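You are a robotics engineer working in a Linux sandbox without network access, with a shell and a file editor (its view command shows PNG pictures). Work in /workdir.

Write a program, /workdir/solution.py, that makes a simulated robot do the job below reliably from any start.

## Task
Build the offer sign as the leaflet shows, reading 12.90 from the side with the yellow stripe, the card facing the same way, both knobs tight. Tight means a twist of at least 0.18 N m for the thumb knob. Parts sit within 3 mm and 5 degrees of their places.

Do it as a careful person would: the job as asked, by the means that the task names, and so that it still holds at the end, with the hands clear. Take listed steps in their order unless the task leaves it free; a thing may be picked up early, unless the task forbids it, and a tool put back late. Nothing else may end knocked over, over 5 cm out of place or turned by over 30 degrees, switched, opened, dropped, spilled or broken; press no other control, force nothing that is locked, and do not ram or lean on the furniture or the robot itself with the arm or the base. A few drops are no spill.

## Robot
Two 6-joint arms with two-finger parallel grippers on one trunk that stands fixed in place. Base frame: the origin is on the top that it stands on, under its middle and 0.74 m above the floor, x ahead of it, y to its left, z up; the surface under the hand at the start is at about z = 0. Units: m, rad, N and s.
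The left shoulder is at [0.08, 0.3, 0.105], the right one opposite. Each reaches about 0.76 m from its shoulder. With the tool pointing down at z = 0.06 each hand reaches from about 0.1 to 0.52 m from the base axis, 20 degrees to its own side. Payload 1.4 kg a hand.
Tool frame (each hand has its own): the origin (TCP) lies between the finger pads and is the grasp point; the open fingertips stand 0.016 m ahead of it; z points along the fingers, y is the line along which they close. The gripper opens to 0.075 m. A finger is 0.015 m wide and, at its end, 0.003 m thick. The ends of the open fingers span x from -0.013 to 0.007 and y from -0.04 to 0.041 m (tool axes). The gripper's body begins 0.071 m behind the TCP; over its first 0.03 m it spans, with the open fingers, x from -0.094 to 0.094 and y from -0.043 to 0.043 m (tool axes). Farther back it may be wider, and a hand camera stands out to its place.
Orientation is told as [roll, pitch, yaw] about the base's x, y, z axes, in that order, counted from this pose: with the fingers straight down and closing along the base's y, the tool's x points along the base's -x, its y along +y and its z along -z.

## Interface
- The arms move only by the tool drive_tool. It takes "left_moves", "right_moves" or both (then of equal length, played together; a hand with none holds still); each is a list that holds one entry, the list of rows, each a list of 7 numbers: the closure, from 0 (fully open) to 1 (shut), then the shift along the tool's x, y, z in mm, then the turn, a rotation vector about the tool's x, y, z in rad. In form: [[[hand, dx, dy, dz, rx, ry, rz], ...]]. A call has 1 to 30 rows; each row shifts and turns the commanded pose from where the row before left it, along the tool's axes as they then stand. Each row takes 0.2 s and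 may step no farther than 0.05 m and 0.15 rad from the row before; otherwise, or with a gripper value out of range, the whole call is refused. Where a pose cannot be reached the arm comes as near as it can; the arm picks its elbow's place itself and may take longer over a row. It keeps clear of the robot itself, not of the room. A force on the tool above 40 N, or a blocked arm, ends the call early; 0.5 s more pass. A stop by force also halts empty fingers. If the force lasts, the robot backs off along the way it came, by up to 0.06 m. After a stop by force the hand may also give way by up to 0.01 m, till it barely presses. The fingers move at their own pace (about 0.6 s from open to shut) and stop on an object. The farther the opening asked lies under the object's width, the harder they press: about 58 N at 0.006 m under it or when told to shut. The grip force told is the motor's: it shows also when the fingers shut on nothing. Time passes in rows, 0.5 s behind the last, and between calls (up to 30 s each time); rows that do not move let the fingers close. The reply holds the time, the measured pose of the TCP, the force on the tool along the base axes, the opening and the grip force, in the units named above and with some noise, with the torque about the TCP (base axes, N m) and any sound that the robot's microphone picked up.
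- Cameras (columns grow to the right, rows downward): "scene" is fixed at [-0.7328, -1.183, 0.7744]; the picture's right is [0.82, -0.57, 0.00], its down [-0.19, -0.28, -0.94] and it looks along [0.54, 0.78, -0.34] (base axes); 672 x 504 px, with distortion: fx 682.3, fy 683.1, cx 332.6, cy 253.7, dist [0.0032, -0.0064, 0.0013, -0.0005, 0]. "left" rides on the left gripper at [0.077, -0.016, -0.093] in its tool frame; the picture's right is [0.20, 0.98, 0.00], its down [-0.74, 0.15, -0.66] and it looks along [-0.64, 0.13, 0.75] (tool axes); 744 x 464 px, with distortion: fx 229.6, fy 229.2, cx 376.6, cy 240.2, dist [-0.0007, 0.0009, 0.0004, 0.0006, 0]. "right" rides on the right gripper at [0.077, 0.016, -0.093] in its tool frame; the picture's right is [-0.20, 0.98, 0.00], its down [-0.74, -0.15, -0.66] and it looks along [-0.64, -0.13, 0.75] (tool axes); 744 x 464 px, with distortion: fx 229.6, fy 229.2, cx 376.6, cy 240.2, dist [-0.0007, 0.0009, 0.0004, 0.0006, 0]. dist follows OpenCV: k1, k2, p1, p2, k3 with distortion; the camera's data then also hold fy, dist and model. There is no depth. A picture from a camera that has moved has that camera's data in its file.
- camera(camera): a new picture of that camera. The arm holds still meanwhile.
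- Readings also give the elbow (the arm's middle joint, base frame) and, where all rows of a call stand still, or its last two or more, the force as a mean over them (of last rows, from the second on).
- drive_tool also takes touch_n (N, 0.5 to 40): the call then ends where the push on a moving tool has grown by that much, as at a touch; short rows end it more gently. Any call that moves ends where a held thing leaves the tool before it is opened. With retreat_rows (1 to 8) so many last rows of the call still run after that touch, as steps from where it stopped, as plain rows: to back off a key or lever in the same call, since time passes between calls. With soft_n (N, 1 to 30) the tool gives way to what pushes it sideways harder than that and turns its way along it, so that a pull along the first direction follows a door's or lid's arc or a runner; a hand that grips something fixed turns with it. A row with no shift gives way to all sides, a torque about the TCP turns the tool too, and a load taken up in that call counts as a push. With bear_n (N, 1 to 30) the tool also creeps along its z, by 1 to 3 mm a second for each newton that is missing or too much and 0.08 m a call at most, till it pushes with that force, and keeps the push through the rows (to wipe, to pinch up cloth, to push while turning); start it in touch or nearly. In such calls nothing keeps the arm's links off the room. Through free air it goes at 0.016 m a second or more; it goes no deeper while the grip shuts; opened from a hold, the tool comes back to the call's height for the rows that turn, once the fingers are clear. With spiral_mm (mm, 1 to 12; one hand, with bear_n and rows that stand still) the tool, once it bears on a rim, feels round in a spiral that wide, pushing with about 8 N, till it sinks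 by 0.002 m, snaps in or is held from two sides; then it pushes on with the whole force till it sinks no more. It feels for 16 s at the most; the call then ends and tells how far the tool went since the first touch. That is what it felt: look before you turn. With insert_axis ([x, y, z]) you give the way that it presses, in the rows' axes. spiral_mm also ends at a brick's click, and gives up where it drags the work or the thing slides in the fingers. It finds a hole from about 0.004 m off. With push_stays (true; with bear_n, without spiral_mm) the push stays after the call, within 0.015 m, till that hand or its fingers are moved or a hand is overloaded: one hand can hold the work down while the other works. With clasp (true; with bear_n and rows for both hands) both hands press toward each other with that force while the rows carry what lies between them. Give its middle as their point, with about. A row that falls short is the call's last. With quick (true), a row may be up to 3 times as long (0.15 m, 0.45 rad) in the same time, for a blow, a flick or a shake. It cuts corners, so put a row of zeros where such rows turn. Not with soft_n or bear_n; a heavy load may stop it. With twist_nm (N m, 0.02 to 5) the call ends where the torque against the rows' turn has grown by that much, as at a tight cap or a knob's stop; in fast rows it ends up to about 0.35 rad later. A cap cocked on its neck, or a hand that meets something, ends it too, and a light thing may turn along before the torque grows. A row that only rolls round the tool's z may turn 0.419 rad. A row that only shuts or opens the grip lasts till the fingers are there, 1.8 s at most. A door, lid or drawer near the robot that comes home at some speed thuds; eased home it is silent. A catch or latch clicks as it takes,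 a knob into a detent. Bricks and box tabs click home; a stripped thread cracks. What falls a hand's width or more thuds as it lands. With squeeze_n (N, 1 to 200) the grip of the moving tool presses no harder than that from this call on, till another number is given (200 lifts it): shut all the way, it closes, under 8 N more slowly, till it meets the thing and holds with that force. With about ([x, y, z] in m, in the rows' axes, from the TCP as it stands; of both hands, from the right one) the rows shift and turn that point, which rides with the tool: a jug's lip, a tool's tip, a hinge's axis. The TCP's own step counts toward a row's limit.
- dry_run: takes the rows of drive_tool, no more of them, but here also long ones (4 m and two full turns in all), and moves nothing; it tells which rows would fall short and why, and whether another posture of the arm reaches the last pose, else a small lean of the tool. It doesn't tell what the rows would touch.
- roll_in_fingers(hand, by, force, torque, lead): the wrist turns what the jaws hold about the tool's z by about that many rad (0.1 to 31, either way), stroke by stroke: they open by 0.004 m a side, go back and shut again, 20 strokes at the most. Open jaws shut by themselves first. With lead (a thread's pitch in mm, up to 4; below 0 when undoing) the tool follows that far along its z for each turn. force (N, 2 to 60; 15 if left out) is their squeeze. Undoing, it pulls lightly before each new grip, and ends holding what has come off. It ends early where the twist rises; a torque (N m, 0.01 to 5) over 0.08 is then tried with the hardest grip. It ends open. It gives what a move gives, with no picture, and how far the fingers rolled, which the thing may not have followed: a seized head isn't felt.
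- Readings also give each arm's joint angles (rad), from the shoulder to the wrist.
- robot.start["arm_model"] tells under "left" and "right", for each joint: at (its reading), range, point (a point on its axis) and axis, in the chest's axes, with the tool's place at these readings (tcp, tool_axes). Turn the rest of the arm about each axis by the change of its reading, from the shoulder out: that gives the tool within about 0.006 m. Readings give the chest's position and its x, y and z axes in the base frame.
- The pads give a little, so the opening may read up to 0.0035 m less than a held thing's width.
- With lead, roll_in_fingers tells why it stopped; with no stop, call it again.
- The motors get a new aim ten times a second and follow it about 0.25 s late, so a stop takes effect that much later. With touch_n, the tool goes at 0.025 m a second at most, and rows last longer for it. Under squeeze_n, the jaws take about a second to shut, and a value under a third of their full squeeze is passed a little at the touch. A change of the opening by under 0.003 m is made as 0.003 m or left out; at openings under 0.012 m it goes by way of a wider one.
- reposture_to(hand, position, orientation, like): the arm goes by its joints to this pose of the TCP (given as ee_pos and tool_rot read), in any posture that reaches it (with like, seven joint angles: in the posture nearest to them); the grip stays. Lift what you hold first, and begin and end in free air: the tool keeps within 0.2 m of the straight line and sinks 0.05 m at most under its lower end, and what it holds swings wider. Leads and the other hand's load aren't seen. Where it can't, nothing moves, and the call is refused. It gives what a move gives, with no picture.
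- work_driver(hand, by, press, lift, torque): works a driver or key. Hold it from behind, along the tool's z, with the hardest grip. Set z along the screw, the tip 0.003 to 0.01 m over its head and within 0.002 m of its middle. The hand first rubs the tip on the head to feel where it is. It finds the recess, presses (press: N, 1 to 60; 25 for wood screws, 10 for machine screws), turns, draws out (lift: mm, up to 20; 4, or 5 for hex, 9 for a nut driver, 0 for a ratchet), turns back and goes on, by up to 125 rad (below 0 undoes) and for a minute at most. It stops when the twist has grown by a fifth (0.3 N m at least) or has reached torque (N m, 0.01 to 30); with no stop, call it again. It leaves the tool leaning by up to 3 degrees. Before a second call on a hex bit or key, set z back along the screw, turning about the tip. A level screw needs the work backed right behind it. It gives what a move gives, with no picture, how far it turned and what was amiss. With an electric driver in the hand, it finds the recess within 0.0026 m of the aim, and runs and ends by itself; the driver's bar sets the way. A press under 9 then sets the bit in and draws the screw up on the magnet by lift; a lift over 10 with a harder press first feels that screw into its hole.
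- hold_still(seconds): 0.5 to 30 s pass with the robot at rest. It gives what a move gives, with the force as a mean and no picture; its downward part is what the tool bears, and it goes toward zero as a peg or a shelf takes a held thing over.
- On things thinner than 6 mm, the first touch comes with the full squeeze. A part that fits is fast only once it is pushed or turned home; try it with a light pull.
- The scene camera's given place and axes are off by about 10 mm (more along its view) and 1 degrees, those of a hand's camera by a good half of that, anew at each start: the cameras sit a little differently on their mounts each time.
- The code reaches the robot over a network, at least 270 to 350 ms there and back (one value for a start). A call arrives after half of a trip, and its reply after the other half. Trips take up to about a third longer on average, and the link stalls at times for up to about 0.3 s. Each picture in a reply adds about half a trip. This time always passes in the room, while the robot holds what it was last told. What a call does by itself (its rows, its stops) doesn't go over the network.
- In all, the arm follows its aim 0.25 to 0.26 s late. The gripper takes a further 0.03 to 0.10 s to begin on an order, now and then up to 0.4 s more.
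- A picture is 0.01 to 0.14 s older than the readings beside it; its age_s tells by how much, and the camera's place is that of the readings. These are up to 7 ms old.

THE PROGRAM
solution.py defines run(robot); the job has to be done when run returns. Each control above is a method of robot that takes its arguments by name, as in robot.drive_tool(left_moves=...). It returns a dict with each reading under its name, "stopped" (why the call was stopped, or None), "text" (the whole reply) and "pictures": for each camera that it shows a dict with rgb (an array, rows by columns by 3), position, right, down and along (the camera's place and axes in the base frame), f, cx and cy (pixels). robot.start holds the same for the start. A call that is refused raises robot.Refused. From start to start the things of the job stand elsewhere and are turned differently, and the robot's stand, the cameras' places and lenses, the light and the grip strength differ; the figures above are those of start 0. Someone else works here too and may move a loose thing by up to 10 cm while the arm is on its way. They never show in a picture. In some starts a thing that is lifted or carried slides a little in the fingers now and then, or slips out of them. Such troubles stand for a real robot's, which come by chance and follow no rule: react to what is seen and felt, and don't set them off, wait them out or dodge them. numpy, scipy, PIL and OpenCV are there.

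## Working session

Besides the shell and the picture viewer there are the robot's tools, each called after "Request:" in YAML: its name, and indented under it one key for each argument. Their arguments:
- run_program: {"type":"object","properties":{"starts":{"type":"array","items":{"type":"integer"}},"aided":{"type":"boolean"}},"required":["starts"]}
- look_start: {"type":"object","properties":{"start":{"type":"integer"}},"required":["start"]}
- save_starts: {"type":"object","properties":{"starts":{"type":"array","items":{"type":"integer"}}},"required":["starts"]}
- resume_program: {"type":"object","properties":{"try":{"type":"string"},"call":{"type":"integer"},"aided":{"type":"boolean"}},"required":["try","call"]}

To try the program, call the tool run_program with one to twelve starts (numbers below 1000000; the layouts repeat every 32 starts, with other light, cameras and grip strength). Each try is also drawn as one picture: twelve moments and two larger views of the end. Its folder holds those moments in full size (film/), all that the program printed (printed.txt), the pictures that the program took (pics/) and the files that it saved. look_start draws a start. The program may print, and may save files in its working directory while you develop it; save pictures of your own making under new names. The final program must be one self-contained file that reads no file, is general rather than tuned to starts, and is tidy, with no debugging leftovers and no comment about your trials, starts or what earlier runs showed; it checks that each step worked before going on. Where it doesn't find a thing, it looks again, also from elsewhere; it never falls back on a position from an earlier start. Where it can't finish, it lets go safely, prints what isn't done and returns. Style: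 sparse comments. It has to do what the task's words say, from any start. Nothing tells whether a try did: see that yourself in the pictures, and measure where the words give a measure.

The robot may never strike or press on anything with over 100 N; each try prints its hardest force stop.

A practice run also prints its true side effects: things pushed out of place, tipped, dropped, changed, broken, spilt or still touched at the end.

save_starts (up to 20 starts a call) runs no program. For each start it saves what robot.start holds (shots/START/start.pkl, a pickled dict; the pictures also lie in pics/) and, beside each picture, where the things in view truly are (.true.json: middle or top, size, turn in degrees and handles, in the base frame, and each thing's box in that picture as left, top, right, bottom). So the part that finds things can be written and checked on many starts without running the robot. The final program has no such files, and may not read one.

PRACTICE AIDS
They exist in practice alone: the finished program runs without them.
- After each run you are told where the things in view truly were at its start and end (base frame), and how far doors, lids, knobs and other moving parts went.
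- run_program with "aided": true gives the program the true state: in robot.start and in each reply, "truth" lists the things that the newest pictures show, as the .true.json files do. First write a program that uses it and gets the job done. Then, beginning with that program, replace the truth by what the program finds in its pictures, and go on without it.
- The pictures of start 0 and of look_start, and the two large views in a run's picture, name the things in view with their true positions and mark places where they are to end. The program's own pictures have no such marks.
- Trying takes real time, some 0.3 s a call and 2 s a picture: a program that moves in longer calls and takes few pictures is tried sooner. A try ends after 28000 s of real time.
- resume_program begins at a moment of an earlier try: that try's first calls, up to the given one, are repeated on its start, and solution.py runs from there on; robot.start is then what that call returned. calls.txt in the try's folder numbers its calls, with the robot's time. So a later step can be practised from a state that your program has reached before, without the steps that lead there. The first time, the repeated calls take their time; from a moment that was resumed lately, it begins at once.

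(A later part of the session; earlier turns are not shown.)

```bash
cd /workdir; for s in 101 115 116; do echo == $s; grep -v "ODD\|twist\|turn [0-9]" runs/033_start$s/log.txt | grep -B12 -A9 "knob does not go in" | cut -c1-170; done
```

```text
== 101
 842 at None knob bel [-284.2, 174.9, 10.0] tilt [-4.2, 3.7] yaw 123.0 err [-0.2, -0.1, -0.0] 36.0 t0
 844 gap 0.0268
 846 lifted None knob bel [-284.7, 175.5, 37.3] tilt [-0.3, 41.9] yaw 122.9 err [-0.7, -0.5, 1.3] 35.9 t0 hand [-0.2, -0.8, 13.3]
 848 watch 2.6847
 852 both [0.5588 0.8696] knob bel [100.6, -0.8, 226.7] tilt [1.7, 1.0] yaw 59.5 err [-0.4, 0.2, 0.7] 36.5 t2 hand [-1.0, -0.5, 13.7]
 855 both [0.4375 0.8913] knob bel [99.0, -0.7, 201.6] tilt [-0.9, -2.5] yaw 59.8 err [-1.0, 0.3, 0.6] 35.8 t2 hand [-1.1, -0.8, 13.4]
 863 both [0.5806 0.8696] knob bel [99.9, 1.5, 200.5] tilt [4.2, -3.6] yaw 60.4 err [-0.1, 0.5, 0.5] 36.4 t2 hand [-0.5, -0.5, 13.1]
 868 both [0.5806 0.8043] knob bel [100.2, 0.6, 200.7] tilt [1.6, -4.9] yaw 60.0 err [0.2, -0.4, 0.7] 36.0 t2 hand [-0.7, 0.4, 13.5]
 869 down 0.000 0.0054 knob bel [101.3, 0.2, 194.4] tilt [-16.9, -14.1] yaw 60.0 err [0.3, -0.8, 0.4] 36.0 t3 hand [-0.9, 0.8, 13.2]
 870  wiggled 0.0051 knob bel [101.4, 2.4, 194.1] tilt [-6.2, -8.5] yaw 60.3 err [-0.6, 1.4, 0.1] 36.3 t3 hand [-0.7, -1.5, 12.8]
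 871  wiggled 0.0052 knob bel [102.1, 1.2, 194.2] tilt [-7.9, -9.9] yaw 59.9 err [-0.9, 1.2, 0.2] 36.9 t3 hand [-1.0, -1.6, 13.1]
 872  wiggled 0.0055 knob bel [99.9, 1.8, 194.5] tilt [-11.5, -11.9] yaw 60.1 err [-1.1, 0.8, 0.5] 37.1 t3 hand [-1.2, -1.3, 13.5]
 872 trouble: the knob does not go in None knob bel [99.9, 1.8, 194.5] tilt [-11.5, -11.9] yaw 60.1 err [-1.1, 0.8, 0.5] 37.1 t3 hand [-1.2, -1.3, 13.5]
 875 both [0.6667 0.7447] knob bel [100.6, 1.6, 201.0] tilt [-78.6, -38.7] yaw 59.9 err [-0.4, 0.6, 0.0] 36.9 t3 hand [-1.1, -0.8, 13.4]
 878 watch 2.8341
 882 both [0.6176 0.6522] knob bel [98.9, 0.5, 226.2] tilt [3.5, 3.4] yaw 60.1 err [-0.1, 0.5, 0.2] 36.1 t2 hand [-1.0, -0.4, 13.5]
 885 both [0.7419 0.5957] knob bel [101.1, 1.1, 201.0] tilt [8.3, 16.1] yaw 60.2 err [0.1, 0.1, 0.0] 36.2 t2 hand [-1.3, 0.2, 13.5]
 893 both [0.6364 0.6596] knob bel [99.6, -0.1, 201.0] tilt [1.5, 8.2] yaw 60.1 err [0.6, -0.1, 0.0] 37.1 t2 hand [-0.7, 0.8, 13.3]
 894 down 0.000 0.0016 knob bel [99.5, -1.5, 190.6] tilt [-9.5, 0.5] yaw 60.0 err [-0.5, 1.5, 0.6] 37.0 t1 hand [-0.7, -1.2, 13.8]
 898 both [0.5    0.5926] knob bel [99.5, 0.0, 190.5] tilt [1.1, 1.1] yaw 60.0 err [-0.5, 0.0, 0.5] 37.0 t0
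 898 stroke left [-6.1    -8.4    -0.7174] knob bel [99.5, 0.0, 190.5] tilt [1.1, 1.1] yaw 60.0 err [-0.5, 0.0, 0.5] 37.0 t0
 904 check [] knob bel [99.9, 0.2, 190.1] tilt [-0.4, -1.1] yaw 100.1 err [-0.1, 0.2, 0.1] -12.9 t0
== 115
 909 check [0.5714] knob bel [-60.2, -139.4, 10.1] tilt [0.5, -5.4] yaw -138.9 err [-0.2, -0.4, 0.1] 22.1 t0
 911 check [0.7885] knob bel [-60.2, -139.4, 10.1] tilt [0.2, -5.6] yaw -139.3 err [-0.2, -0.4, 0.1] 21.7 t0
 913 at None knob bel [-60.2, -139.4, 10.1] tilt [0.1, -5.4] yaw -139.5 err [-0.2, -0.4, 0.1] 21.5 t0
 914 gap 0.0265
 916 lifted None knob bel [-60.6, -139.9, 35.4] tilt [8.4, -6.2] yaw -138.9 err [-0.6, -0.9, 0.4] 22.1 t0 hand [-1.4, -0.5, 14.9]
 918 watch 2.3273
 922 both [0.8438 0.9412] knob bel [98.2, -3.0, 225.8] tilt [4.5, -1.3] yaw -179.3 err [0.2, 0.0, 0.8] 21.7 t0 hand [-1.9, 0.0, 15.8]
 925 both [0.7667 0.9412] knob bel [99.5, -0.4, 201.1] tilt [-3.5, -1.3] yaw -180.0 err [0.5, 0.6, 0.1] 22.0 t1 hand [-2.2, 0.7, 15.1]
 926 down 0.000 0.0057 knob bel [96.6, 0.0, 194.7] tilt [22.1, -21.8] yaw -179.6 err [0.6, 0.0, 0.7] 22.4 t1 hand [-2.0, 0.2, 15.7]
 927  wiggled 0.0058 knob bel [96.6, 1.5, 194.8] tilt [19.7, -8.1] yaw -179.6 err [0.6, 0.5, 0.8] 22.4 t1 hand [-1.9, 0.6, 15.8]
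 928  wiggled 0.006 knob bel [96.1, -1.0, 195.0] tilt [14.6, 0.5] yaw -179.4 err [-0.9, -0.0, 1.0] 22.6 t0 hand [-0.7, -0.1, 15.0]
 929  wiggled 0.0061 knob bel [97.3, 0.9, 195.1] tilt [13.5, -8.7] yaw -179.8 err [0.3, 0.9, 1.1] 22.2 t0 hand [-1.4, 1.0, 15.8]
 929 trouble: the knob does not go in None knob bel [97.3, 0.9, 195.1] tilt [13.5, -8.7] yaw -179.8 err [0.3, 0.9, 1.1] 22.2 t0 hand [-1.4, 1.0, 15.8]
 932 both [0.9259 0.9608] knob bel [96.9, 0.9, 200.9] tilt [11.3, -5.3] yaw -179.9 err [-0.1, -0.1, 0.9] 22.1 t0 hand [-1.5, 0.0, 15.6]
 936 watch 2.4933
 940 both [0.7963 0.72  ] knob bel [99.2, -0.9, 226.1] tilt [17.0, -12.2] yaw 150.2 err [0.2, 1.1, 1.1] 22.2 t1 hand [-1.4, 1.1, 16.0]
 943 both [0.6875 0.7   ] knob bel [100.1, -0.7, 201.8] tilt [-0.1, -2.4] yaw 149.9 err [0.1, 0.3, 0.8] 21.9 t2 hand [-1.7, 0.4, 15.6]
 944 down 0.000 0.0055 knob bel [96.1, 0.9, 194.5] tilt [23.7, -16.0] yaw 150.5 err [0.1, 0.9, 0.5] 22.5 t0 hand [-1.6, 0.9, 15.1]
 945  wiggled 0.0054 knob bel [98.5, 4.5, 194.4] tilt [14.1, -16.6] yaw 149.9 err [0.5, 0.5, 0.4] 21.9 t1 hand [-2.1, 0.8, 15.3]
 946  wiggled 0.0054 knob bel [96.9, 3.6, 194.4] tilt [15.2, -12.3] yaw 150.3 err [-0.1, 0.6, 0.4] 22.3 t1 hand [-1.6, 0.5, 15.1]
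 947  wiggled 0.0062 knob bel [95.7, 3.6, 195.2] tilt [18.1, -12.8] yaw 150.3 err [-0.3, 0.6, 1.2] 22.3 t1 hand [-1.1, 0.3, 15.6]
 947 trouble: the knob does not go in None knob bel [95.7, 3.6, 195.2] tilt [18.1, -12.8] yaw 150.3 err [-0.3, 0.6, 1.2] 22.3 t1 hand [-1.1, 0.3, 15.6]
 950 both [0.7755 0.451 ] knob bel [93.9, 5.0, 199.6] tilt [42.8, -38.0] yaw 150.2 err [-1.1, 1.0, 1.6] 22.2 t1 hand [-0.8, 0.4, 15.4]
 954 watch 2.4838
 958 both [0.9    0.9804] knob bel [100.5, 0.0, 225.4] tilt [-23.4, 66.2] yaw 120.0 err [0.5, 1.0, 0.4] 22.0 t4 hand [-1.3, 0.8, 15.0]
 961 both [0.96   0.9804] knob bel [99.6, -0.8, 202.2] tilt [0.4, 9.2] yaw 120.0 err [0.6, 0.2, 0.2] 22.0 t0 hand [-1.6, 0.6, 14.7]
 968 both [0.9167 0.98  ] knob bel [100.1, -0.5, 201.4] tilt [-2.4, 0.1] yaw 120.0 err [0.1, 0.5, 0.4] 22.0 t0 hand [-1.2, 0.2, 14.7]
 969 down 0.000 0.0057 knob bel [96.7, 1.3, 194.7] tilt [32.0, -18.1] yaw 120.2 err [0.7, 1.3, 0.7] 22.2 t3 hand [-0.6, 1.1, 14.7]
 970  wiggled 0.0057 knob bel [96.9, 2.5, 194.7] tilt [14.2, -10.4] yaw 120.7 err [0.9, 1.5, 0.7] 22.7 t1 hand [-0.5, 1.4, 14.7]
 971  wiggled 0.0063 knob bel [97.2, 2.3, 195.3] tilt [15.9, -14.4] yaw 120.2 err [0.2, 1.3, 1.3] 22.2 t1 hand [-0.1, 0.7, 15.0]
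 972  wiggled 0.002 knob bel [100.1, 0.7, 191.0] tilt [-6.7, -0.3] yaw 120.0 err [1.1, 0.7, 1.0] 22.0 t0 hand [-0.9, 1.3, 15.4]
== 116
 922 gap 0.027
 924 lifted None knob bel [-111.1, 295.9, 29.3] tilt [3.4, 23.4] yaw 143.9 err [0.9, 0.9, 0.3] -34.1 t2 hand [-0.1, 1.0, 14.5]
 926 watch 3.3555
 930 both [0.7297 0.6429] knob bel [103.8, -5.2, 222.2] tilt [-9.1, 7.5] yaw 89.8 err [0.8, 0.8, 0.2] -33.2 t1 hand [-0.4, 0.2, 14.6]
 933 both [0.5556 0.619 ] knob bel [101.0, 0.7, 198.0] tilt [-4.4, -12.6] yaw 90.3 err [1.0, 0.7, -0.0] -33.7 t2 hand [-0.3, 0.3, 14.4]
 941 both [0.5429 0.7857] knob bel [99.0, -0.0, 201.1] tilt [37.4, 18.5] yaw 90.1 err [1.0, -0.0, 0.1] -33.9 t2 hand [-0.6, 0.8, 14.9]
 949 both [0.6316 0.7619] knob bel [100.7, -2.5, 200.7] tilt [-17.2, -0.5] yaw 89.5 err [0.7, 0.5, -0.3] -33.5 t0 hand [-0.8, 0.4, 14.5]
 957 both [0.5429 0.8333] knob bel [100.8, 0.7, 202.5] tilt [21.0, 13.0] yaw 90.2 err [0.8, -0.3, 0.5] -33.8 t1 hand [-0.8, 1.0, 15.6]
 964 down 0.000 0.0052 knob bel [100.3, 0.1, 194.2] tilt [-17.8, -4.0] yaw 90.3 err [-0.7, 2.1, 0.2] -33.7 t1 hand [-1.0, -1.8, 15.3]
 965  wiggled 0.0046 knob bel [102.7, -0.6, 193.6] tilt [-8.5, -6.3] yaw 90.2 err [-0.3, 1.4, -0.4] -32.8 t1 hand [-1.3, -1.0, 14.8]
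 966  wiggled 0.0048 knob bel [103.2, 1.5, 193.8] tilt [-17.0, -6.5] yaw 90.3 err [-0.8, 1.5, -0.2] -33.7 t1 hand [-1.6, -1.3, 15.1]
 967  wiggled 0.0047 knob bel [102.8, 0.3, 193.7] tilt [-15.9, -8.6] yaw 90.3 err [-0.2, 2.3, -0.3] -33.7 t2 hand [-0.8, -1.7, 14.6]
 967 trouble: the knob does not go in None knob bel [102.8, 0.3, 193.7] tilt [-15.9, -8.6] yaw 90.3 err [-0.2, 2.3, -0.3] -33.7 t2 hand [-0.8, -1.7, 14.6]
 970 both [0.7143 0.575 ] knob bel [103.3, -1.0, 200.1] tilt [-67.4, -34.3] yaw 90.1 err [1.3, 1.0, 0.1] -33.9 t1 hand [-0.2, 0.3, 15.0]
 973 watch 3.1621
 977 both [0.7949 0.625 ] knob bel [101.4, -2.1, 226.8] tilt [12.8, 10.6] yaw 89.8 err [0.4, 0.9, -0.2] -34.2 t3 hand [-1.0, -0.3, 14.8]
 980 both [0.8108 0.6923] knob bel [101.7, -0.4, 199.2] tilt [6.5, 8.6] yaw 89.9 err [0.7, 0.6, 0.2] -34.1 t3 hand [-0.6, 0.1, 15.2]
 986 both [0.7778 0.6429] knob bel [100.6, -0.5, 201.1] tilt [-0.3, 3.5] yaw 89.9 err [0.6, 0.5, 0.1] -34.1 t2 hand [-0.6, 0.2, 14.9]
 987 down 0.000 0.0049 knob bel [100.8, 0.1, 193.9] tilt [-21.0, -8.5] yaw 90.6 err [0.8, 1.1, -0.1] -33.4 t1 hand [-0.3, -0.2, 14.5]
 988  wiggled 0.0017 knob bel [100.8, -0.1, 190.7] tilt [-7.0, -2.8] yaw 90.2 err [-0.2, 0.9, 0.7] -33.8 t0 hand [-0.9, -0.5, 15.6]
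 992 both [0.6327 0.6667] knob bel [100.7, -0.3, 189.9] tilt [-1.6, -0.8] yaw 90.1 err [0.7, -0.3, -0.1] -33.9 t0
 992 stroke left [-6.2    -8.5    -0.7174] knob bel [100.7, -0.3, 189.9] tilt [-1.6, -0.8] yaw 90.1 err [0.7, -0.3, -0.1] -33.9 t0
```

```bash
cd /workdir; for s in 114 99; do echo == $s; grep -v "ODD\|twist\|turn [0-9]" runs/033_start$s/log.txt | grep -B6 -A7 "trouble" | cut -c1-190; done; for s in 98 99 101 102 104 105 109 112 114 115 116; do echo $s $(grep -c trouble runs/033_start$s/log.txt) $(tail -1 runs/033_start$s/calls.txt) $(tail -1 runs/033_start$s/printed.txt); done
```

```text
== 114
 246 down 0.115 -0.0006 tile rail bel [0.5, 0.7, 161.4] tilt [-1.3, 3.3] yaw -0.0 err [0.5, 0.7, 0.4] -0.0 t0 hand [63.0, -0.7, -31.0]
 247 down 0.090 -0.0 tile rail bel [-0.1, -0.1, 137.0] tilt [-3.6, -0.3] yaw 0.0 err [-0.1, 0.9, -0.0] 0.0 t0 hand [62.3, -0.9, -31.1]
 248 down 0.065 -0.0007 tile rail bel [0.5, 0.2, 111.3] tilt [-1.9, -4.8] yaw 0.0 err [-0.5, 0.2, -0.7] 0.0 t0 hand [61.5, -0.2, -31.4]
 249 down 0.040 -0.0007 tile rail bel [-0.2, -0.2, 86.3] tilt [1.6, 5.7] yaw -0.1 err [-0.2, 0.8, 0.3] -0.1 t1 hand [62.3, -0.8, -30.7]
 250 down 0.035 0.0008 tile rail bel [-0.1, -0.4, 82.8] tilt [-2.0, -3.2] yaw 0.1 err [-0.1, 0.6, -0.2] 0.1 t0 hand [62.1, -0.6, -31.2]
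 254 both [] tile rail bel [0.0, -0.0, 47.0] tilt [0.0, 0.0] yaw 0.0 err [0.0, -0.0, -0.0] 0.0 t0
 254 trouble: the tile rail is not where it was None tile rail bel [0.0, -0.0, 47.0] tilt [0.0, 0.0] yaw 0.0 err [0.0, -0.0, -0.0] 0.0 t0
 254 trouble: the tile rail is not where it was None tile rail bel [0.0, -0.0, 47.0] tilt [0.0, 0.0] yaw 0.0 err [0.0, -0.0, -0.0] 0.0 t0
 273 guess 0.8664
 273 found None tile rail bel [-0.2, 0.2, 47.1] tilt [-2.8, -6.0] yaw -0.1 err [-0.2, 0.2, 0.1] -0.1 t0
===== the price call 273 cpu 89 clock 661.1
 273 plan [0.5221 1.     1.     0.    ] tile . bel [53.3, 242.0, 25.0] tilt [1.4, -4.8] yaw -102.5 err [0.3, 2.0, 0.0] 0.5 t0
 277 check [0.8679 0.9333] tile . bel [53.3, 242.0, 25.1] tilt [1.3, -4.8] yaw -102.6 err [0.3, 2.0, 0.1] 0.4 t0
 279 check [0.8889 0.7   ] tile . bel [53.3, 241.9, 25.1] tilt [1.2, -5.0] yaw -102.6 err [0.3, 1.9, 0.1] 0.4 t0
 281 trouble: the hand does not get to the tile . None tile . bel [53.3, 241.9, 25.1] tilt [1.2, -5.0] yaw -102.6 err [0.3, 2.9, 0.1] -0.6 t0
 281 plan [0.497 1.    0.    0.   ] tile . bel [53.3, 241.9, 25.1] tilt [1.2, -5.0] yaw -102.6 err [0.3, 2.9, 0.1] -0.6 t0
 285 check [0.9318 0.9643] tile . bel [52.8, 239.7, 25.0] tilt [0.8, -5.8] yaw -102.9 err [-0.2, 0.7, 0.0] -0.9 t0
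 287 check [ 0.8627 -1.    ] tile . bel [52.8, 239.7, 25.0] tilt [0.9, -6.3] yaw -102.7 err [-0.2, 0.7, -0.0] -0.7 t0
 289 at None tile . bel [52.7, 239.8, 25.1] tilt [1.1, -7.0] yaw -102.7 err [-0.3, 0.8, 0.1] -0.7 t0
 293 gap 0.0133
 295 lifted None tile . bel [52.5, 239.8, 45.5] tilt [0.5, 7.8] yaw -102.5 err [0.5, 1.8, -0.5] -0.5 t1 hand [2.3, 0.1, 12.3]
 297 watch 1.1653
== 99
 448 down 0.010 -0.0003 tile 1 bel [-62.9, -1.1, 82.6] tilt [-0.7, -2.2] yaw 0.2 err [0.1, 0.9, 0.6] 0.2 t0 hand [15.6, 1.1, 18.9]
 449 down 0.000 0.0013 tile 1 bel [-63.6, -0.1, 74.1] tilt [5.6, -11.0] yaw 0.1 err [-0.6, 0.9, 1.1] 0.1 t1 hand [16.5, 1.1, 18.8]
 453 both [1.   0.84] tile 1 bel [-63.4, -0.7, 73.5] tilt [2.6, -4.5] yaw -0.2 err [0.6, 0.3, 0.5] -0.2 t0
 454 plan [ 2.5308 -1.      0.      0.    ] tile 0 bel [306.7, -92.4, 24.9] tilt [-4.0, 1.8] yaw 60.5 err [1.7, -0.4, -0.1] 0.5 t0
 460 check [0.8039 0.7797] tile 0 bel [306.6, -92.4, 25.0] tilt [-3.8, 1.8] yaw 60.5 err [1.6, -0.4, -0.0] 0.5 t0
 462 check [0.8689 0.7407] tile 0 bel [306.6, -92.4, 25.0] tilt [-3.3, 1.8] yaw 60.5 err [1.6, -0.4, -0.0] 0.5 t0
 465 trouble: the hand does not get to the tile 0 None tile 0 bel [306.6, -92.4, 25.0] tilt [-3.3, 1.8] yaw 60.5 err [1.6, -0.4, -0.0] 0.5 t0
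 466 plan [ 3.3034 -1.      0.      0.    ] tile 0 bel [306.6, -92.4, 25.0] tilt [-3.3, 1.8] yaw 60.5 err [1.6, -0.4, -0.0] 0.5 t0
 469 check [0.6471 0.7381] tile 0 bel [306.6, -92.4, 25.0] tilt [-3.3, 1.8] yaw 60.5 err [1.6, -0.4, -0.0] 0.5 t0
 471 check [0.881  0.7561] tile 0 bel [306.6, -92.4, 25.0] tilt [-3.2, 1.7] yaw 60.5 err [1.6, -0.4, -0.0] 0.5 t0
 473 at None tile 0 bel [306.6, -92.4, 25.0] tilt [-3.1, 1.5] yaw 60.5 err [1.6, -0.4, -0.0] 0.5 t0
 474 gap 0.0365
 476 lifted None tile 0 bel [306.3, -93.4, 55.5] tilt [21.5, -22.9] yaw 60.5 err [1.3, -1.4, 1.5] 0.5 t1 hand [-6.2, -0.5, 21.1]
 479 watch 1.7298
98 0 1097 2536.9 s drive_tool cpu 227 calls 1097 rss 493
99 1 1084 2524.1 s drive_tool cpu 278 calls 1084 rss 483
101 1 1052 2516.0 s drive_tool cpu 262 calls 1052 rss 523
102 2 1224 3077.8 s drive_tool cpu 357 calls 1224 rss 523
104 1 1150 2678.3 s drive_tool cpu 281 calls 1150 rss 507
105 0 1181 2643.9 s drive_tool cpu 256 calls 1181 rss 468
109 0 1069 2510.2 s drive_tool cpu 230 calls 1069 rss 444
112 0 1170 2730.1 s drive_tool cpu 243 calls 1170 rss 511
114 3 1088 2621.4 s drive_tool cpu 222 calls 1088 rss 501
115 2 1151 2695.3 s drive_tool cpu 242 calls 1151 rss 464
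116 2 1157 2724.5 s drive_tool cpu 273 calls 1157 rss 483
```

```bash
cd /workdir; export OMP_NUM_THREADS=1; python - <<'E'
import sys;sys.path.insert(0,'tools')
from ed import *
rep('m_','''        self.drive.settle(arm, thing.pose() @ grasp, TIP[None], 0.0012, tries=3)
''','''        for tolerance in (0.0012, 0.003):
            self.drive.settle(arm, thing.pose() @ grasp, TIP[None], tolerance, tries=3)
            note("residual", apply(inv(thing.pose() @ grasp), apply(arm.tool(), TIP)) - TIP, None)
''')
sub('m_','    def work_in(self, arm, T):','    def lower(','''    def work_in(self, arm, T):
        """Wiggle the held thing down to T, in wider circles while it does not sink, and against its drift."""
        lowest, misses, drift = self.above(arm, T), 0, np.zeros(3)
        while self.above(arm, T) > 0.003:
            if misses == len(WIGGLES):
                raise Trouble(f"the {arm.held.name} does not go in")
            drift = np.clip(drift + (pos(arm.held.pose()) - pos(T)) * [0.5, 0.5, 0], -0.003, 0.003)
            self.wiggle(arm, shifted(T, -drift), WIGGLES[misses])
            note(" wiggled", self.above(arm, T), arm.held)
            misses += 1
            if self.above(arm, T) < lowest - 0.0015:
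                lowest, misses = self.above(arm, T), 0

''')
E
grep -h -B1 " wiggled" runs/033_start*/log.txt | grep -v knob | grep "down\|wiggled" | cut -c1-150 | head -70; cat > dev/z2.py <<'E'
from off import *
j=restore('runs/033_start107/fail.pkl')
j.find_all(j.pictures);print(faults(j,j.truth))
E
python dev/z2.py
```

```text
 463 down 0.000 0.0063 tile 1 bel [-63.0, 3.8, 79.0] tilt [2.3, -7.1] yaw -0.5 err [-0.0, 0.2, -0.0] -0.5 t1 hand [14.7, 0.3, 19.6]
 464  wiggled 0.0064 tile 1 bel [-64.8, 5.3, 79.1] tilt [6.0, -20.0] yaw -0.2 err [-0.4, 0.3, 0.1] -0.2 t1 hand [15.1, 0.4, 19.4]
 465  wiggled 0.0064 tile 1 bel [-62.5, 4.2, 79.1] tilt [6.3, -19.8] yaw -0.1 err [1.2, 1.4, 0.1] -0.1 t1 hand [13.9, 1.5, 20.4]
 466  wiggled 0.0024 tile 1 bel [-62.9, 0.9, 75.1] tilt [-2.0, 2.3] yaw 0.0 err [0.0, 0.2, 0.1] 0.0 t0 hand [14.7, 0.3, 19.8]
 619 down 0.000 0.0058 card bel [-0.6, 0.7, 142.3] tilt [16.3, 6.3] yaw 0.1 err [0.1, 1.4, 0.3] -0.9 t1 hand [-42.1, 1.3, 45.8]
 620  wiggled 0.0009 card bel [0.0, 0.7, 137.4] tilt [4.2, -0.0] yaw 0.1 err [0.7, 1.4, 1.4] 0.1 t0 hand [-42.1, 1.2, 47.0]
 275 down 0.040 0.0048 tile rail bel [-0.0, -0.5, 91.8] tilt [-1.1, -0.2] yaw 0.2 err [-1.0, 0.5, 0.8] 0.2 t0 hand [61.2, -1.1, -31.1]
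 276  wiggled 0.001 tile rail bel [0.0, -0.4, 88.0] tilt [-3.0, -2.0] yaw -0.3 err [-1.0, 0.6, 0.0] -0.3 t1 hand [60.8, -1.2, -31.7]
 277 down 0.035 0.0047 tile rail bel [-0.6, 0.8, 86.7] tilt [-5.0, -2.4] yaw 0.1 err [-1.6, 1.8, 0.7] 0.1 t1 hand [60.7, -2.4, -30.8]
 278  wiggled 0.002 tile rail bel [-1.0, -0.1, 84.0] tilt [-3.8, -0.5] yaw 0.2 err [-1.0, 0.9, 1.0] 0.2 t0 hand [61.3, -1.5, -30.9]
 381 down 0.000 0.0077 tile 2 bel [-27.2, 1.3, 80.2] tilt [-16.6, -11.7] yaw -0.1 err [-0.2, -0.7, 1.2] -0.1 t1 hand [-0.5, 0.7, 26.6]
 382  wiggled 0.0058 tile 2 bel [-27.1, 0.3, 78.4] tilt [-7.8, -1.5] yaw 0.3 err [-0.1, 0.3, 1.4] 0.3 t0 hand [-0.4, -0.3, 26.7]
 383  wiggled 0.0045 tile 2 bel [-28.3, 1.0, 77.0] tilt [-5.7, -2.3] yaw 0.1 err [-0.3, -0.0, 1.0] 0.1 t0 hand [-0.7, -0.0, 26.4]
 384  wiggled 0.0023 tile 2 bel [-30.2, 0.1, 74.8] tilt [2.7, -1.7] yaw 0.4 err [-0.2, 0.1, 1.8] 0.4 t0 hand [-0.4, -0.1, 27.2]
 512 down 0.000 0.0062 tile 0 bel [61.5, -2.0, 78.8] tilt [-9.2, 2.3] yaw -0.1 err [0.5, 1.0, -0.2] -0.1 t1 hand [-13.3, 0.7, 23.0]
 513  wiggled 0.0064 tile 0 bel [61.6, -1.9, 79.1] tilt [-3.3, 3.2] yaw 0.1 err [0.6, 1.1, 0.1] 0.1 t1 hand [-13.4, 0.8, 23.3]
 514  wiggled 0.0028 tile 0 bel [63.2, 1.9, 75.4] tilt [-10.5, -11.0] yaw -0.6 err [1.2, 1.9, 0.4] 0.4 t0 hand [-14.0, 1.6, 23.6]
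 640 down 0.015 0.004 top rail bel [0.6, -0.3, 187.0] tilt [-5.7, -14.0] yaw 179.7 err [0.6, 1.7, -1.0] 0.7 t1 hand [-54.4, -1.5, 69.6]
 641  wiggled -0.0008 top rail bel [-1.2, 3.3, 182.2] tilt [3.2, 3.5] yaw -179.5 err [-0.2, 2.3, -0.8] 0.5 t0 hand [-54.8, -2.2, 70.3]
 708 down 0.015 0.003 top rail bel [0.5, 0.1, 186.0] tilt [-3.9, -6.3] yaw -180.0 err [0.5, 1.1, 0.0] 0.0 t1 hand [-54.0, -0.1, 71.9]
 709  wiggled 0.0006 top rail bel [1.6, 0.4, 183.6] tilt [-2.8, -1.8] yaw -179.7 err [0.6, 1.4, -0.4] 0.3 t1 hand [-54.2, -0.3, 71.5]
 414 down 0.000 0.0069 tile 2 bel [-30.2, -2.5, 79.8] tilt [-3.1, -14.1] yaw 0.2 err [-0.2, 0.5, 0.8] 0.2 t1 hand [-1.9, -0.2, 30.0]
 415  wiggled 0.0045 tile 2 bel [-29.7, -0.1, 77.5] tilt [-2.4, -13.6] yaw 0.3 err [0.3, 0.9, 1.5] 0.3 t0 hand [-1.3, -0.6, 30.6]
 416  wiggled 0.0017 tile 2 bel [-28.1, -0.9, 74.7] tilt [-0.2, -21.7] yaw -0.4 err [0.9, 0.1, 0.7] -0.4 t1 hand [-0.9, 0.2, 29.8]
 477 down 0.000 0.0062 tile 9 bel [21.5, -1.4, 79.0] tilt [16.1, -18.6] yaw 0.1 err [0.5, 2.6, 0.0] 0.1 t1 hand [-9.0, 2.2, 30.7]
 478  wiggled 0.0059 tile 9 bel [20.4, -3.2, 78.8] tilt [8.5, -13.9] yaw 0.1 err [0.4, 0.8, -0.2] 0.1 t1 hand [-8.9, 0.5, 30.5]
 479  wiggled 0.0059 tile 9 bel [19.5, -1.0, 78.7] tilt [12.7, -16.0] yaw 0.3 err [0.5, 2.0, -0.3] 0.3 t1 hand [-9.0, 1.6, 30.4]
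 480  wiggled 0.0011 tile 9 bel [20.2, 1.4, 73.9] tilt [3.1, -15.2] yaw -0.1 err [0.2, 1.4, -0.1] -0.1 t0 hand [-8.7, 1.1, 30.6]
 478 down 0.010 0.0083 tile 1 bel [-75.9, 3.4, 91.1] tilt [34.2, -21.8] yaw 0.4 err [0.1, 0.4, 1.1] -0.6 t2 hand [16.4, 0.4, 23.3]
 479  wiggled 0.0105 tile 1 bel [-74.4, 1.5, 93.3] tilt [22.7, -17.3] yaw 0.8 err [-0.4, -0.5, 1.3] -0.2 t2 hand [16.9, -0.5, 23.2]
 480  wiggled 0.0109 tile 1 bel [-71.7, 2.0, 93.7] tilt [18.8, -9.4] yaw 0.5 err [0.3, 0.0, 1.7] -0.5 t1 hand [16.6, -0.0, 23.9]
 481  wiggled 0.0008 tile 1 bel [-67.6, 0.8, 83.6] tilt [-17.2, 8.0] yaw 0.3 err [0.4, 1.8, 1.6] -0.7 t1 hand [16.3, 1.7, 24.0]
 149 down 0.015 0.0048 post bel [-101.3, -0.4, 118.8] tilt [-8.1, -7.6] yaw 0.2 err [-0.3, 0.6, 0.8] -0.8 t1 hand [5.1, -0.2, 14.7]
 150  wiggled 0.0008 post bel [-100.2, -0.6, 114.8] tilt [-0.5, -0.1] yaw -0.4 err [-0.2, -0.6, 0.8] -0.4 t0 hand [4.2, -0.1, 15.5]
 640 down 0.036 0.0043 card rail bel [0.6, 0.8, 144.3] tilt [-7.4, -10.4] yaw 179.9 err [0.6, 0.8, 0.3] -0.1 t0 hand [-18.4, -0.8, 25.0]
 641  wiggled 0.0003 card rail bel [-0.4, 2.1, 140.3] tilt [3.6, -1.2] yaw -179.7 err [-0.4, 2.1, 0.3] 0.3 t0 hand [-19.2, -2.1, 25.5]
 720 down 0.015 0.0048 top rail bel [2.2, 0.1, 187.8] tilt [-16.9, -8.4] yaw -0.7 err [0.2, 1.1, -0.2] 0.3 t1 hand [-0.2, -0.8, 15.4]
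 721  wiggled 0.0018 top rail bel [1.0, -0.4, 184.8] tilt [-2.8, 0.7] yaw 0.1 err [1.0, 0.6, 0.8] 0.1 t0 hand [1.1, -0.3, 15.5]
 722 down 0.000 0.0059 top rail bel [-0.0, 2.4, 173.9] tilt [-14.2, -19.3] yaw 0.2 err [-0.0, 1.4, -0.1] 0.2 t2 hand [-0.4, -1.1, 15.7]
 723  wiggled 0.0003 top rail bel [1.0, -0.2, 168.3] tilt [3.9, 6.2] yaw -0.5 err [1.0, 0.8, 0.3] 0.5 t0 hand [0.7, -0.5, 15.2]
 272 down 0.035 0.0042 tile rail bel [0.3, -1.0, 86.2] tilt [-12.1, -1.3] yaw -0.1 err [0.3, -1.0, 1.2] -0.1 t1 hand [60.6, 1.3, -31.0]
 273  wiggled 0.0023 tile rail bel [0.8, -0.2, 84.3] tilt [-8.6, -2.4] yaw 0.1 err [0.8, -1.2, 1.3] 0.1 t1 hand [61.1, 1.5, -31.2]
hit card rail [0.029 0.546 0.01 ] 0.4743628712156414
[]
```

```bash
cd /workdir; export OMP_NUM_THREADS=1; cat > dev/z2.py <<'E'
from off import *
j=restore('runs/033_start107/fail.pkl')
r=j.rails[1];c=pos(j.base.T@BENCH[0])
for T,score in j.hunt(r.shape,j.pictures,j.vacant,c,0.65,UPRIGHT,6):
    T=j.sharpen(r.shape,T,j.pictures);j.put(r,T,FOUND)
    print(pos(T).round(3),round(score,2),[j.track(p,r,need=np.inf) for p in j.nearest_views(T,j.pictures,4)]);r.T=None
E
python dev/z2.py; cat src/e_belief.py src/d_picture.py; sed -n 30,180p src/f_track.py
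```

```text
[0.029 0.546 0.01 ] 0.7 [np.float64(0.55), np.float64(0.7071823204419889), np.float64(0.6477272727272727), np.float64(0.819672131147541)]
[ 0.633 -0.054  0.01 ] 0.37 [None, None, np.float64(0.36619718309859156), np.float64(0.2978723404255319)]
[0.702 0.006 0.01 ] 0.36 [None, None, None, None]
[0.096 0.374 0.01 ] 0.32 [np.float64(0.1619047619047619), np.float64(0.18487394957983194), np.float64(0.1346153846153846), np.float64(0.22916666666666666)]
[0.708 0.304 0.01 ] 0.27 [None, None, None, None]
[ 0.623 -0.054  0.01 ] 0.32 [None, None, np.float64(0.3717948717948718), np.float64(0.34545454545454546)]
# ---------------------------------------------------------------- what is where

ON_TABLE = np.array([6, 6, 0.2, 2, 2, 80]) * 1e-3
FOUND = np.array([2, 2, 0.2, 2, 2, 50]) * 1e-3
SNUG = np.diag([0.3, 0.3, 0.3, 3, 3, 3]) ** 2 * 1e-6
STANDING = np.array([1.5, 1.5, 0.3, 10, 10, 20]) * 1e-3


class Thing:
    """A part with its pose: in the tool's frame while an arm holds it, else in the room's."""

    def __init__(self, name, shape, slots):
        self.name, self.shape, self.slots = name, shape, slots
        self.T, self.arm = None, None

    def pose(self):
        return self.arm.tool() @ self.T if self.arm else self.T

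    def scatter(self, spread, pivot=None):
        """The covariance of a shift, and of a turn about pivot, by so much."""
        moves = twists(np.eye(3), np.zeros(3) if pivot is None else pivot - pos(self.T)) * spread
        return moves @ moves.T

    def boxes(self, T=None):
        T = self.pose() if T is None else T
        return [(T @ frame(box[:3]), box[3:]) for box in self.shape.boxes]


class Belief:
    """One Kalman filter over both arms' calibration and the poses of all things."""

    def __init__(self):
        self.arms = [Arm("left", 0), Arm("right", CAL_MEAN.size)]
        self.things = []
        self.cov = np.diag(np.tile(CAL_SPREAD.ravel(), 2) ** 2)

    def known(self):
        return [thing for thing in self.things if thing.T is not None]

    def add(self, name, shape):
        thing = Thing(name, shape, len(self.cov) + np.arange(6))
        self.things.append(thing)
        self.cov = np.pad(self.cov, (0, 6))
        return thing

    def snapshot(self):
        return self.cov.copy(), [arm.cal.copy() for arm in self.arms], [thing.T for thing in self.things]

    def restore(self, snapshot):
        self.cov, cals, poses = copy.deepcopy(snapshot)
        for arm, cal in zip(self.arms, cals):
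            arm.cal = cal
        for thing, T in zip(self.things, poses):
            thing.T = T

    def put(self, thing, T, spread=ON_TABLE, arm=None, pivot=None):
        thing.T, thing.arm = T, arm
        self.cov[thing.slots] = self.cov[:, thing.slots] = 0
        self.loosen(thing, thing.scatter(spread, pivot))

    def loosen(self, thing, cov):
        self.cov[np.ix_(thing.slots, thing.slots)] += cov

    def pin(self, thing):
        """Take a thing's pose as exact, so that all else is counted from it."""
        self.correct(np.eye(len(self.cov))[thing.slots], 1e10 * np.eye(6), np.zeros(6))

    def wander(self, arm, q):
        """What the calibration does not explain fades as the arm moves on."""
        keep = 0.97 * np.exp(-abs(q - arm.seen_at).sum() / 0.6)
        slots = arm.slots[DRIFT]
        arm.cal[DRIFT] *= keep
        self.cov[slots] *= keep
        self.cov[:, slots] *= keep
        self.cov[slots, slots] += (1 - keep ** 2) * CAL_SPREAD[DRIFT] ** 2
        arm.seen_at = q.copy()

    def tool_twists(self, arm, q, way):
        J = np.zeros((6, len(self.cov)))
        J[:, arm.slots[:MOUNT]] = arm.jacobian(q, way)[:, None] * arm.terms(q, way)
        J[:, arm.slots[MOUNT]] = twists(np.eye(3), pos(arm.mount()))
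        return J

    def seen_from(self, picture, thing):
        """How the filter's state moves a thing against a picture's camera."""
        J = -self.tool_twists(picture.arm, picture.q, picture.way)
        J[:, picture.arm.slots[LENS]] = -twists(axes(picture.tool()), pos(picture.pose()))
        place = pos(thing.pose())
        if thing.arm:
            J += self.tool_twists(thing.arm, thing.arm.q, thing.arm.way)
        J[:, thing.slots] = twists(axes(thing.arm.tool()) if thing.arm else np.eye(3), place)
        return twists(np.eye(3), -place) @ J

    def shift(self, change):
        for arm in self.arms:
            arm.cal += change[arm.slots]
        for thing in self.known():
            thing.T = nudged(thing.T, change[thing.slots])

    def correct(self, J, information, pull):
        """Take in a measurement of J @ state, given as information and information @ value."""
        cross = self.cov @ J.T
        gain = cross @ np.linalg.inv(np.eye(6) + information @ J @ cross)
        self.cov -= gain @ information @ cross.T
        self.cov = (self.cov + self.cov.T) / 2
        self.shift(gain @ pull)
# ---------------------------------------------------------------- pictures

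class Picture:
    """One picture of a hand's camera, with the arm's state when it was taken."""

    def __init__(self, arm, arms, shot):
        self.arm, self.q, self.way, self.gap = arm, arm.q.copy(), arm.way.copy(), arm.gap
        self.rgb = np.asarray(shot["rgb"])
        self.focal = np.array([shot["f"], shot.get("fy", shot["f"])])
        self.centre = np.array([shot["cx"], shot["cy"]])
        self.dist = shot.get("dist", [0] * 5)
        balls = [np.column_stack(other.balls(other.q, other.gap)) for other in arms]
        self.balls = np.vstack([b[-LIMB_BALLS:] if other is arm else b for b, other in zip(balls, arms)])
        self.last = np.array(self.rgb.shape[1::-1]) - 1

    def tool(self):
        return self.arm.tool(self.q, self.way)

    def pose(self):
        return self.tool() @ self.arm.lens()

    def pixels(self, seen):
        """Where points, given in the camera's axes, show; those behind it fall far outside."""
        ahead = np.maximum(seen[..., 2], 1e-3)
        x, y = np.clip(seen[..., 0] / ahead, -4, 4), np.clip(seen[..., 1] / ahead, -4, 4)
        k1, k2, p1, p2 = self.dist[:4]
        r2 = np.minimum(x * x + y * y, 5)
        swell = 1 + k1 * r2 + k2 * r2 * r2
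        u = x * swell + 2 * p1 * x * y + p2 * (r2 + 2 * x * x)
        v = y * swell + 2 * p2 * x * y + p1 * (r2 + 2 * y * y)
        return np.stack([np.where(seen[..., 2] > 0.01, u, 9), v], -1) * self.focal + self.centre

    def lookup(self, image, u):
        whole = np.clip(u + 0.5, 0, self.last).astype(int)
        return image[whole[..., 1], whole[..., 0]]

    def sample(self, u):
        return cv2.remap(self.rgb.astype(np.float32), u.astype(np.float32), None, cv2.INTER_LINEAR)

    def free_of_hand(self, gap):
        """1 where the camera sees past its own hand, 0 there and along the picture's border."""
        free = np.zeros(self.rgb.shape[:2], np.uint8)
        free[3:-3, 3:-3] = 1
        levels = [0.016, -0.012, -0.042, -0.053, -0.072]
        pieces = [[(x, k * (gap / 2 + t), z) for z in pair for x in (finger_back(z), 0.007)
                   for t in (0, finger_thickness(z) + 0.001)]
                  for pair in zip(levels, levels[1:]) for k in (-1, 1)]
        pieces.append(grid([-0.07, 0.008], [-0.046, 0.046], [-0.069, -0.125]))
        pieces.append(grid([-0.03, 0.008], self.arm.side * (gap / 2 + np.array([-0.036, 0.026])), [-0.0625, -0.072]))
        for piece in pieces:
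            outline = self.pixels(apply(inv(self.arm.lens()), piece))
            cv2.fillConvexPoly(free, cv2.convexHull(np.round(outline).astype(np.int32)), 0)
        return cv2.erode(free, np.ones((7, 7), np.uint8))

    @cached_property
    def free(self):
        return self.free_of_hand(self.gap)

    def on_plane(self, u, height):
        """Where the rays through pixels meet a level plane; NaN where they run upward."""
        camera = self.pose()
        rays = np.c_[(u - self.centre) / self.focal, np.ones(len(u))] @ axes(camera).T
        return pos(camera) + rays * (height - camera[2, 3]) / np.where(rays[:, 2:] < -0.02, rays[:, 2:], np.nan)

    def balanced(self):
        """The picture in multiples of the table's colour."""
        u = grid(range(8, self.last[0], 12), range(8, self.last[1], 12))
        free = self.lookup(self.free, u) > 0
        near = free & (norm(self.on_plane(u, 0)[:, :2] - [0.2, self.pose()[1, 3]]) < 0.4)
        samples = self.lookup(self.rgb, u[near if near.sum() > 60 else free]).astype(float)
        grey = samples.std(1) < 0.2 * samples.mean(1)
        table = np.median(samples[grey] if grey.sum() > 20 else samples, 0)
        return ((self.rgb + 3.0) / (table + 3)).astype(np.float32)

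    @cached_property
    def colours(self):
        """How much each pixel is of each colour, in 40ths. Dark and white only count against their surroundings."""
        r, g, b = cv2.split(cv2.GaussianBlur(self.balanced(), (0, 0), 0.6))
        light, rich = np.log((r + g + b) / 3), 1 - b / np.maximum(r, g)
        hue = (g - b) / np.maximum(r - b, 0.02)
        vivid = ramp(rich, 0.22, 0.36)
        yellow = vivid * ramp(hue, 0.6, 0.7) * ramp(hue, 1.4, 1.1)
        red = vivid * ramp(hue, 0.33, 0.22)
        printed = vivid * cv2.morphologyEx(yellow, cv2.MORPH_CLOSE, np.ones((11, 11), np.uint8))
        maps = {DARK: (1 - vivid) * np.clip(-light / 0.35, -1.5, 2.5) - vivid,
                WHITE: (1 - vivid) * np.clip(light / 0.3 + np.minimum(rich, 0.15) / 0.12, -1.5, 3) - vivid,
                RED: red * (1 - printed),
                YELLOW: printed,
                GREEN: vivid * ramp(hue, 1.4, 2),
                WOOD: vivid * ramp(hue, 0.22, 0.33) * ramp(hue, 0.7, 0.6),
                METAL: (1 - vivid) * np.minimum(abs(light - cv2.blur(light, (41, 41))) / 0.15, 2)}
        return np.stack([np.round(40 * maps[colour]).astype(np.int8) for colour in sorted(maps)])

    def tint(self, colour, u):
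        return self.lookup(self.colours[colour], u) * np.float32(1 / 40)

    @cached_property
    def window(self):
        """The part of the picture to aim things at."""
        return cv2.erode(self.free_of_hand(FULL_GAP), np.ones((25, 25), np.uint8))

def in_sight(picture, points, boxes):
    camera = picture.pose()
    shown = picture.lookup(picture.free, picture.pixels(apply(inv(camera), points))) > 0
    shown[shown] = ~(behind(pos(camera), points[shown], boxes, 0.001)
                     | behind_balls(pos(camera), points[shown], picture.balls))
    return shown


def colour_match(picture, shape, poses, open_view):
    """For each pose: how well the shape's colour fills its outline and ends there, and how much of it shows."""
    M = inv(picture.pose()) @ poses
    eye = pos(inv(M))

    def facing(spots, first):
        return eye @ spots[:, first:first + 3].T - (spots[:, :3] * spots[:, first:first + 3]).sum(1)

    def sample(spots, weights, colour):
        u = picture.pixels(apply(M, spots[:, :3]))
        shown = weights * picture.lookup(open_view, u)
        share = shown.sum(1) / (weights.sum(1) + 1e-9)
        return picture.tint(colour, u), shown / (shown.sum(1, keepdims=True) + 1e-9), share

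    skin, halo = shape.skin, shape.halo
    inner, inner_weights, shown = sample(skin, np.maximum(facing(skin, 3), 0) * skin[:, 6], shape.colour)
    outer, outer_weights, around = sample(halo, (facing(halo, 3) * facing(halo, 6) < 0) * halo[:, 9], shape.colour)
    high, low = (inner * inner_weights).sum(1, keepdims=True), (outer * outer_weights).sum(1, keepdims=True)
    level, step = (high + low) / 2, np.maximum(high - low, 0.1) / 3
    fits = ((ramp(inner, level - step, level + step) * inner_weights).sum(1)
            - (ramp(outer, level - step, level + step) * outer_weights).sum(1)) * ramp(high - low, 0, 0.7)[:, 0]
    if shape.badge:
        colour, spots = shape.badge
        values, weights, share = sample(spots, np.ones_like(facing(spots, 3)), colour)
        share *= ramp(facing(spots, 3)[:, 0] / norm(eye), 0.1, 0.3) / 2
        fits += share * ((np.clip(values, 0, 1) * weights).sum(1) - fits)
    return fits, np.minimum(shown, 1.5 * around)


def climb(score, poses, step, rounds=(1, 0.6, 0.35, 0.2), keep=10):
    """Random search: the best poses are scattered again and again, by less each time."""
    for shrink in rounds:
        best = poses[np.argsort(-score(poses))[:keep]]
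        noise = shrink * RNG.normal(size=(24, len(best), 6)) @ step.T
        poses = np.concatenate([best, nudged(best, noise).reshape(-1, 4, 4)])
    scores = score(poses)
    return poses[scores.argmax()], scores.max()


def root(cov):
    values, vectors = np.linalg.eigh(cov)
    return vectors * np.sqrt(np.maximum(values, 1e-14))


Fit = namedtuple("Fit", "T information pull support")


class Outline:
    """Points along those edges of a shape that a picture should show."""

    def __init__(self, picture, shape, T, boxes):
        self.picture, self.camera = picture, picture.pose()
        edges, eye = shape.edges, apply(inv(T), pos(self.camera))
        a, b = edges[:, :3], edges[:, 3:6]
        view = unit(eye - (a + b) / 2)
        facing = np.array([(view * edges[:, 6:9]).sum(1), (view * edges[:, 9:12]).sum(1)])
        visible = np.where(edges[:, 12] > 0, facing.prod(0) < 0, facing.max(0) > 0.12)
        if shape.colour == DARK:
            visible &= np.maximum(apply(T, a)[:, 2], apply(T, b)[:, 2]) > 0.002
        span = norm(np.cross(view, b - a)) / norm(eye - (a + b) / 2) * picture.focal[0]
        counts = visible * np.clip(np.round(span / 4 + 0.2), 0, 30).astype(int)
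        self.edge = np.repeat(np.arange(len(edges)), counts)
        t = (np.arange(counts.sum()) - np.repeat(counts.cumsum() - counts, counts) + 0.5) / counts[self.edge]
        self.points, self.along = a[self.edge] + t[:, None] * (b - a)[self.edge], unit(b - a)[self.edge]
        total = len(t)
        own = [(T @ frame(box[:3]), box[3:]) for box in shape.boxes]
        places = apply(T, self.points)
        kept = in_sight(picture, places, boxes) & ~behind(pos(self.camera), places, own, -0.0004)
        self.points, self.along, self.edge = self.points[kept], self.along[kept], self.edge[kept]
        self.shown = kept.sum() / max(total, 1)

    def project(self, T):
        """Pixels, steps across the edges there, and by how many steps a nudge of T moves them."""
        M = inv(self.camera) @ T
        seen = apply(M, self.points)
        u = self.picture.pixels(seen)
        normals = unit(self.picture.pixels(seen + 1e-4 * self.along @ axes(M).T) - u) @ [[0, 1], [-1, 0]]
        scaled = normals * self.picture.focal / seen[:, 2:]
        pull = np.c_[scaled, -(scaled * seen[:, :2]).sum(1) / seen[:, 2]] @ axes(self.camera).T
        stride = np.maximum(0.0006 * self.picture.focal[0] / seen[:, 2:], 1)
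        return u, normals * stride, np.c_[pull, np.cross(self.points @ axes(T).T, pull)] / stride

    def contrast(self, u, normals, reach):
        """The strength of edges across each point, at offsets of half a step."""
        offsets = np.arange(-2 * reach - 2, 2 * reach + 3) / 2
        beside = np.vstack([u + side * normals @ [[0, -1], [1, 0]] for side in (-1, 0, 1)])
        where = beside[:, None] + offsets[:, None] * np.tile(normals, (3, 1))[:, None]
        lines = self.picture.sample(where).reshape(3, len(u), -1, 3).mean(0)
        return offsets[2:-2], norm(lines[:, 4:] - lines[:, :-4]) / np.sqrt(lines[:, 2:-2].mean(2) + 15)

    def nearest_edges(self, u, normals, reach):
        offsets, strength = self.contrast(u, normals, reach)
        left, middle, right = strength[:, :-2], strength[:, 1:-1], strength[:, 2:]
        merit = ((middle >= left) & (middle > right) & (middle > 0.9)) * np.minimum(middle, 5)
        rows, k = np.arange(len(u)), (merit * np.exp(-(offsets[1:-1] / reach) ** 2)).argmax(1)
        a, b, c = left[rows, k], middle[rows, k], right[rows, k]
        shift = np.clip(0.25 * (a - c) / np.minimum(a - 2 * b + c, -1e-6), -0.25, 0.25)
        return offsets[k + 1] + shift, np.minimum(merit[rows, k] / 3, 1)

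    def refine(self, T, prior, cov):
        """Fit the edges from T on. Gives the pose, what the edges tell about prior, and their support."""
        crowd = np.bincount(self.edge)[self.edge]
        precision = np.linalg.inv(cov + 1e-12 * np.eye(6))
        for reach in (3, 2, 2):
            u, normals, J = self.project(T)
            offsets, strength = self.nearest_edges(u, normals, reach)
            start, step = between(prior, T), np.zeros(6)
            for _ in range(4):
                misses = offsets - J @ step
                weights = strength / (1 + (misses / (0.3 * reach)) ** 2) ** 2 / (0.3 ** 2 + crowd * 0.15 ** 2)
                information, pull = J.T * weights @ J, J.T @ (weights * (offsets + J @ start))
                step = np.linalg.solve(information + precision, pull) - start
            T = nudged(T, step)
        ray = pos(T) - pos(self.camera)
        floor = block_diag(0.00012 ** 2 * np.eye(3) + 0.003 ** 2 * np.outer(ray, ray),
                           0.004 ** 2 * np.eye(3) - 0.0037 ** 2 * np.outer(unit(ray), unit(ray)))
        blur = np.linalg.inv(np.eye(6) + information @ floor)
        return Fit(T, blur @ information, blur @ pull, ((strength > 0) & (abs(misses) < 0.8)).mean())


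def edge_search(outlines, T, cov):
    """The pose within cov whose edges lie best on those of the outlines' pictures."""
    views = [outline.project(T) for outline in outlines]
    moves = np.vstack([J for _, _, J in views]) @ root(cov)
    spread = norm(moves).max()
    if spread < 0.8:
        return T
    reach = int(min(3 * spread + 2, 24))
    strength = np.vstack([outline.contrast(u, normals, reach)[1] for outline, (u, normals, _) in zip(outlines, views)])
    strength = np.minimum(strength / 4, 1) ** 0.7
    best, rows = np.zeros((1, 6)), np.arange(len(moves))
    for shrink in (1, 0.5, 0.25, 0.12):
        table = cv2.GaussianBlur(strength, (0, 0), 1 + 0.5 * spread * shrink, sigmaY=0.01)
        trials = best[RNG.integers(len(best), size=700)] + shrink * RNG.normal(size=(700, 6))
        trials[:len(best)] = best
        columns = np.clip(2 * (trials @ moves.T + reach) + 0.5, 0, 4 * reach).astype(int)
        best = trials[np.argsort(0.002 * norm(trials) ** 2 - table[rows, columns].mean(1))[:12]]
    return nudged(T, root(cov) @ best[0])
```

```bash
cd /workdir; export OMP_NUM_THREADS=1; python - <<'E'
import sys;sys.path.insert(0,'tools')
from ed import *
sub('j1','    def find_all(self, pictures):',None,'''    def find_all(self, centre, least):
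        if self.leaflet.T is None:
            self.place_leaflet(self.pictures)
        self.assign([self.holder], [HOLDER], self.pictures, centre, 0.65, least=least)
        if self.holder.T is not None and self.card.T is None:
            self.fill_holder(self.pictures)
        for rail in self.rails:
            self.assign([rail], [rail.shape], self.pictures, centre, 0.65, least=least)
        self.assign(self.tiles, [TILES[mark] for mark in ".19"], self.pictures, centre, 0.65)
        self.assign(self.knobs, [KNOB], self.pictures, centre, 0.65, least=least)

    def survey(self):
        self.first_looks()
        calibration = self.place_base()
        self.pictures = []
        for arm in self.arms:
            self.calibrate(arm, calibration)
        centre = pos(self.base.T @ BENCH[0])
        self.cover(centre, 0.7, 3, calibration.add)
        self.pin(self.base)
        self.find_all(centre, 0.38)
        for times, least in ((4, 0.38), (6, 0.27)):
            if len(self.known()) < len(self.things):
                self.cover(centre, 0.7, times, self.take_in)
                self.find_all(centre, least)
        self.unseen = UNSEEN[1:] if self.leaflet.T is None else []
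''')
E
cp -r src bak/src_034; python tools/build.py dev/common.py dev/r_all.py; python -c "import solution"
```

```text
(no output)
```

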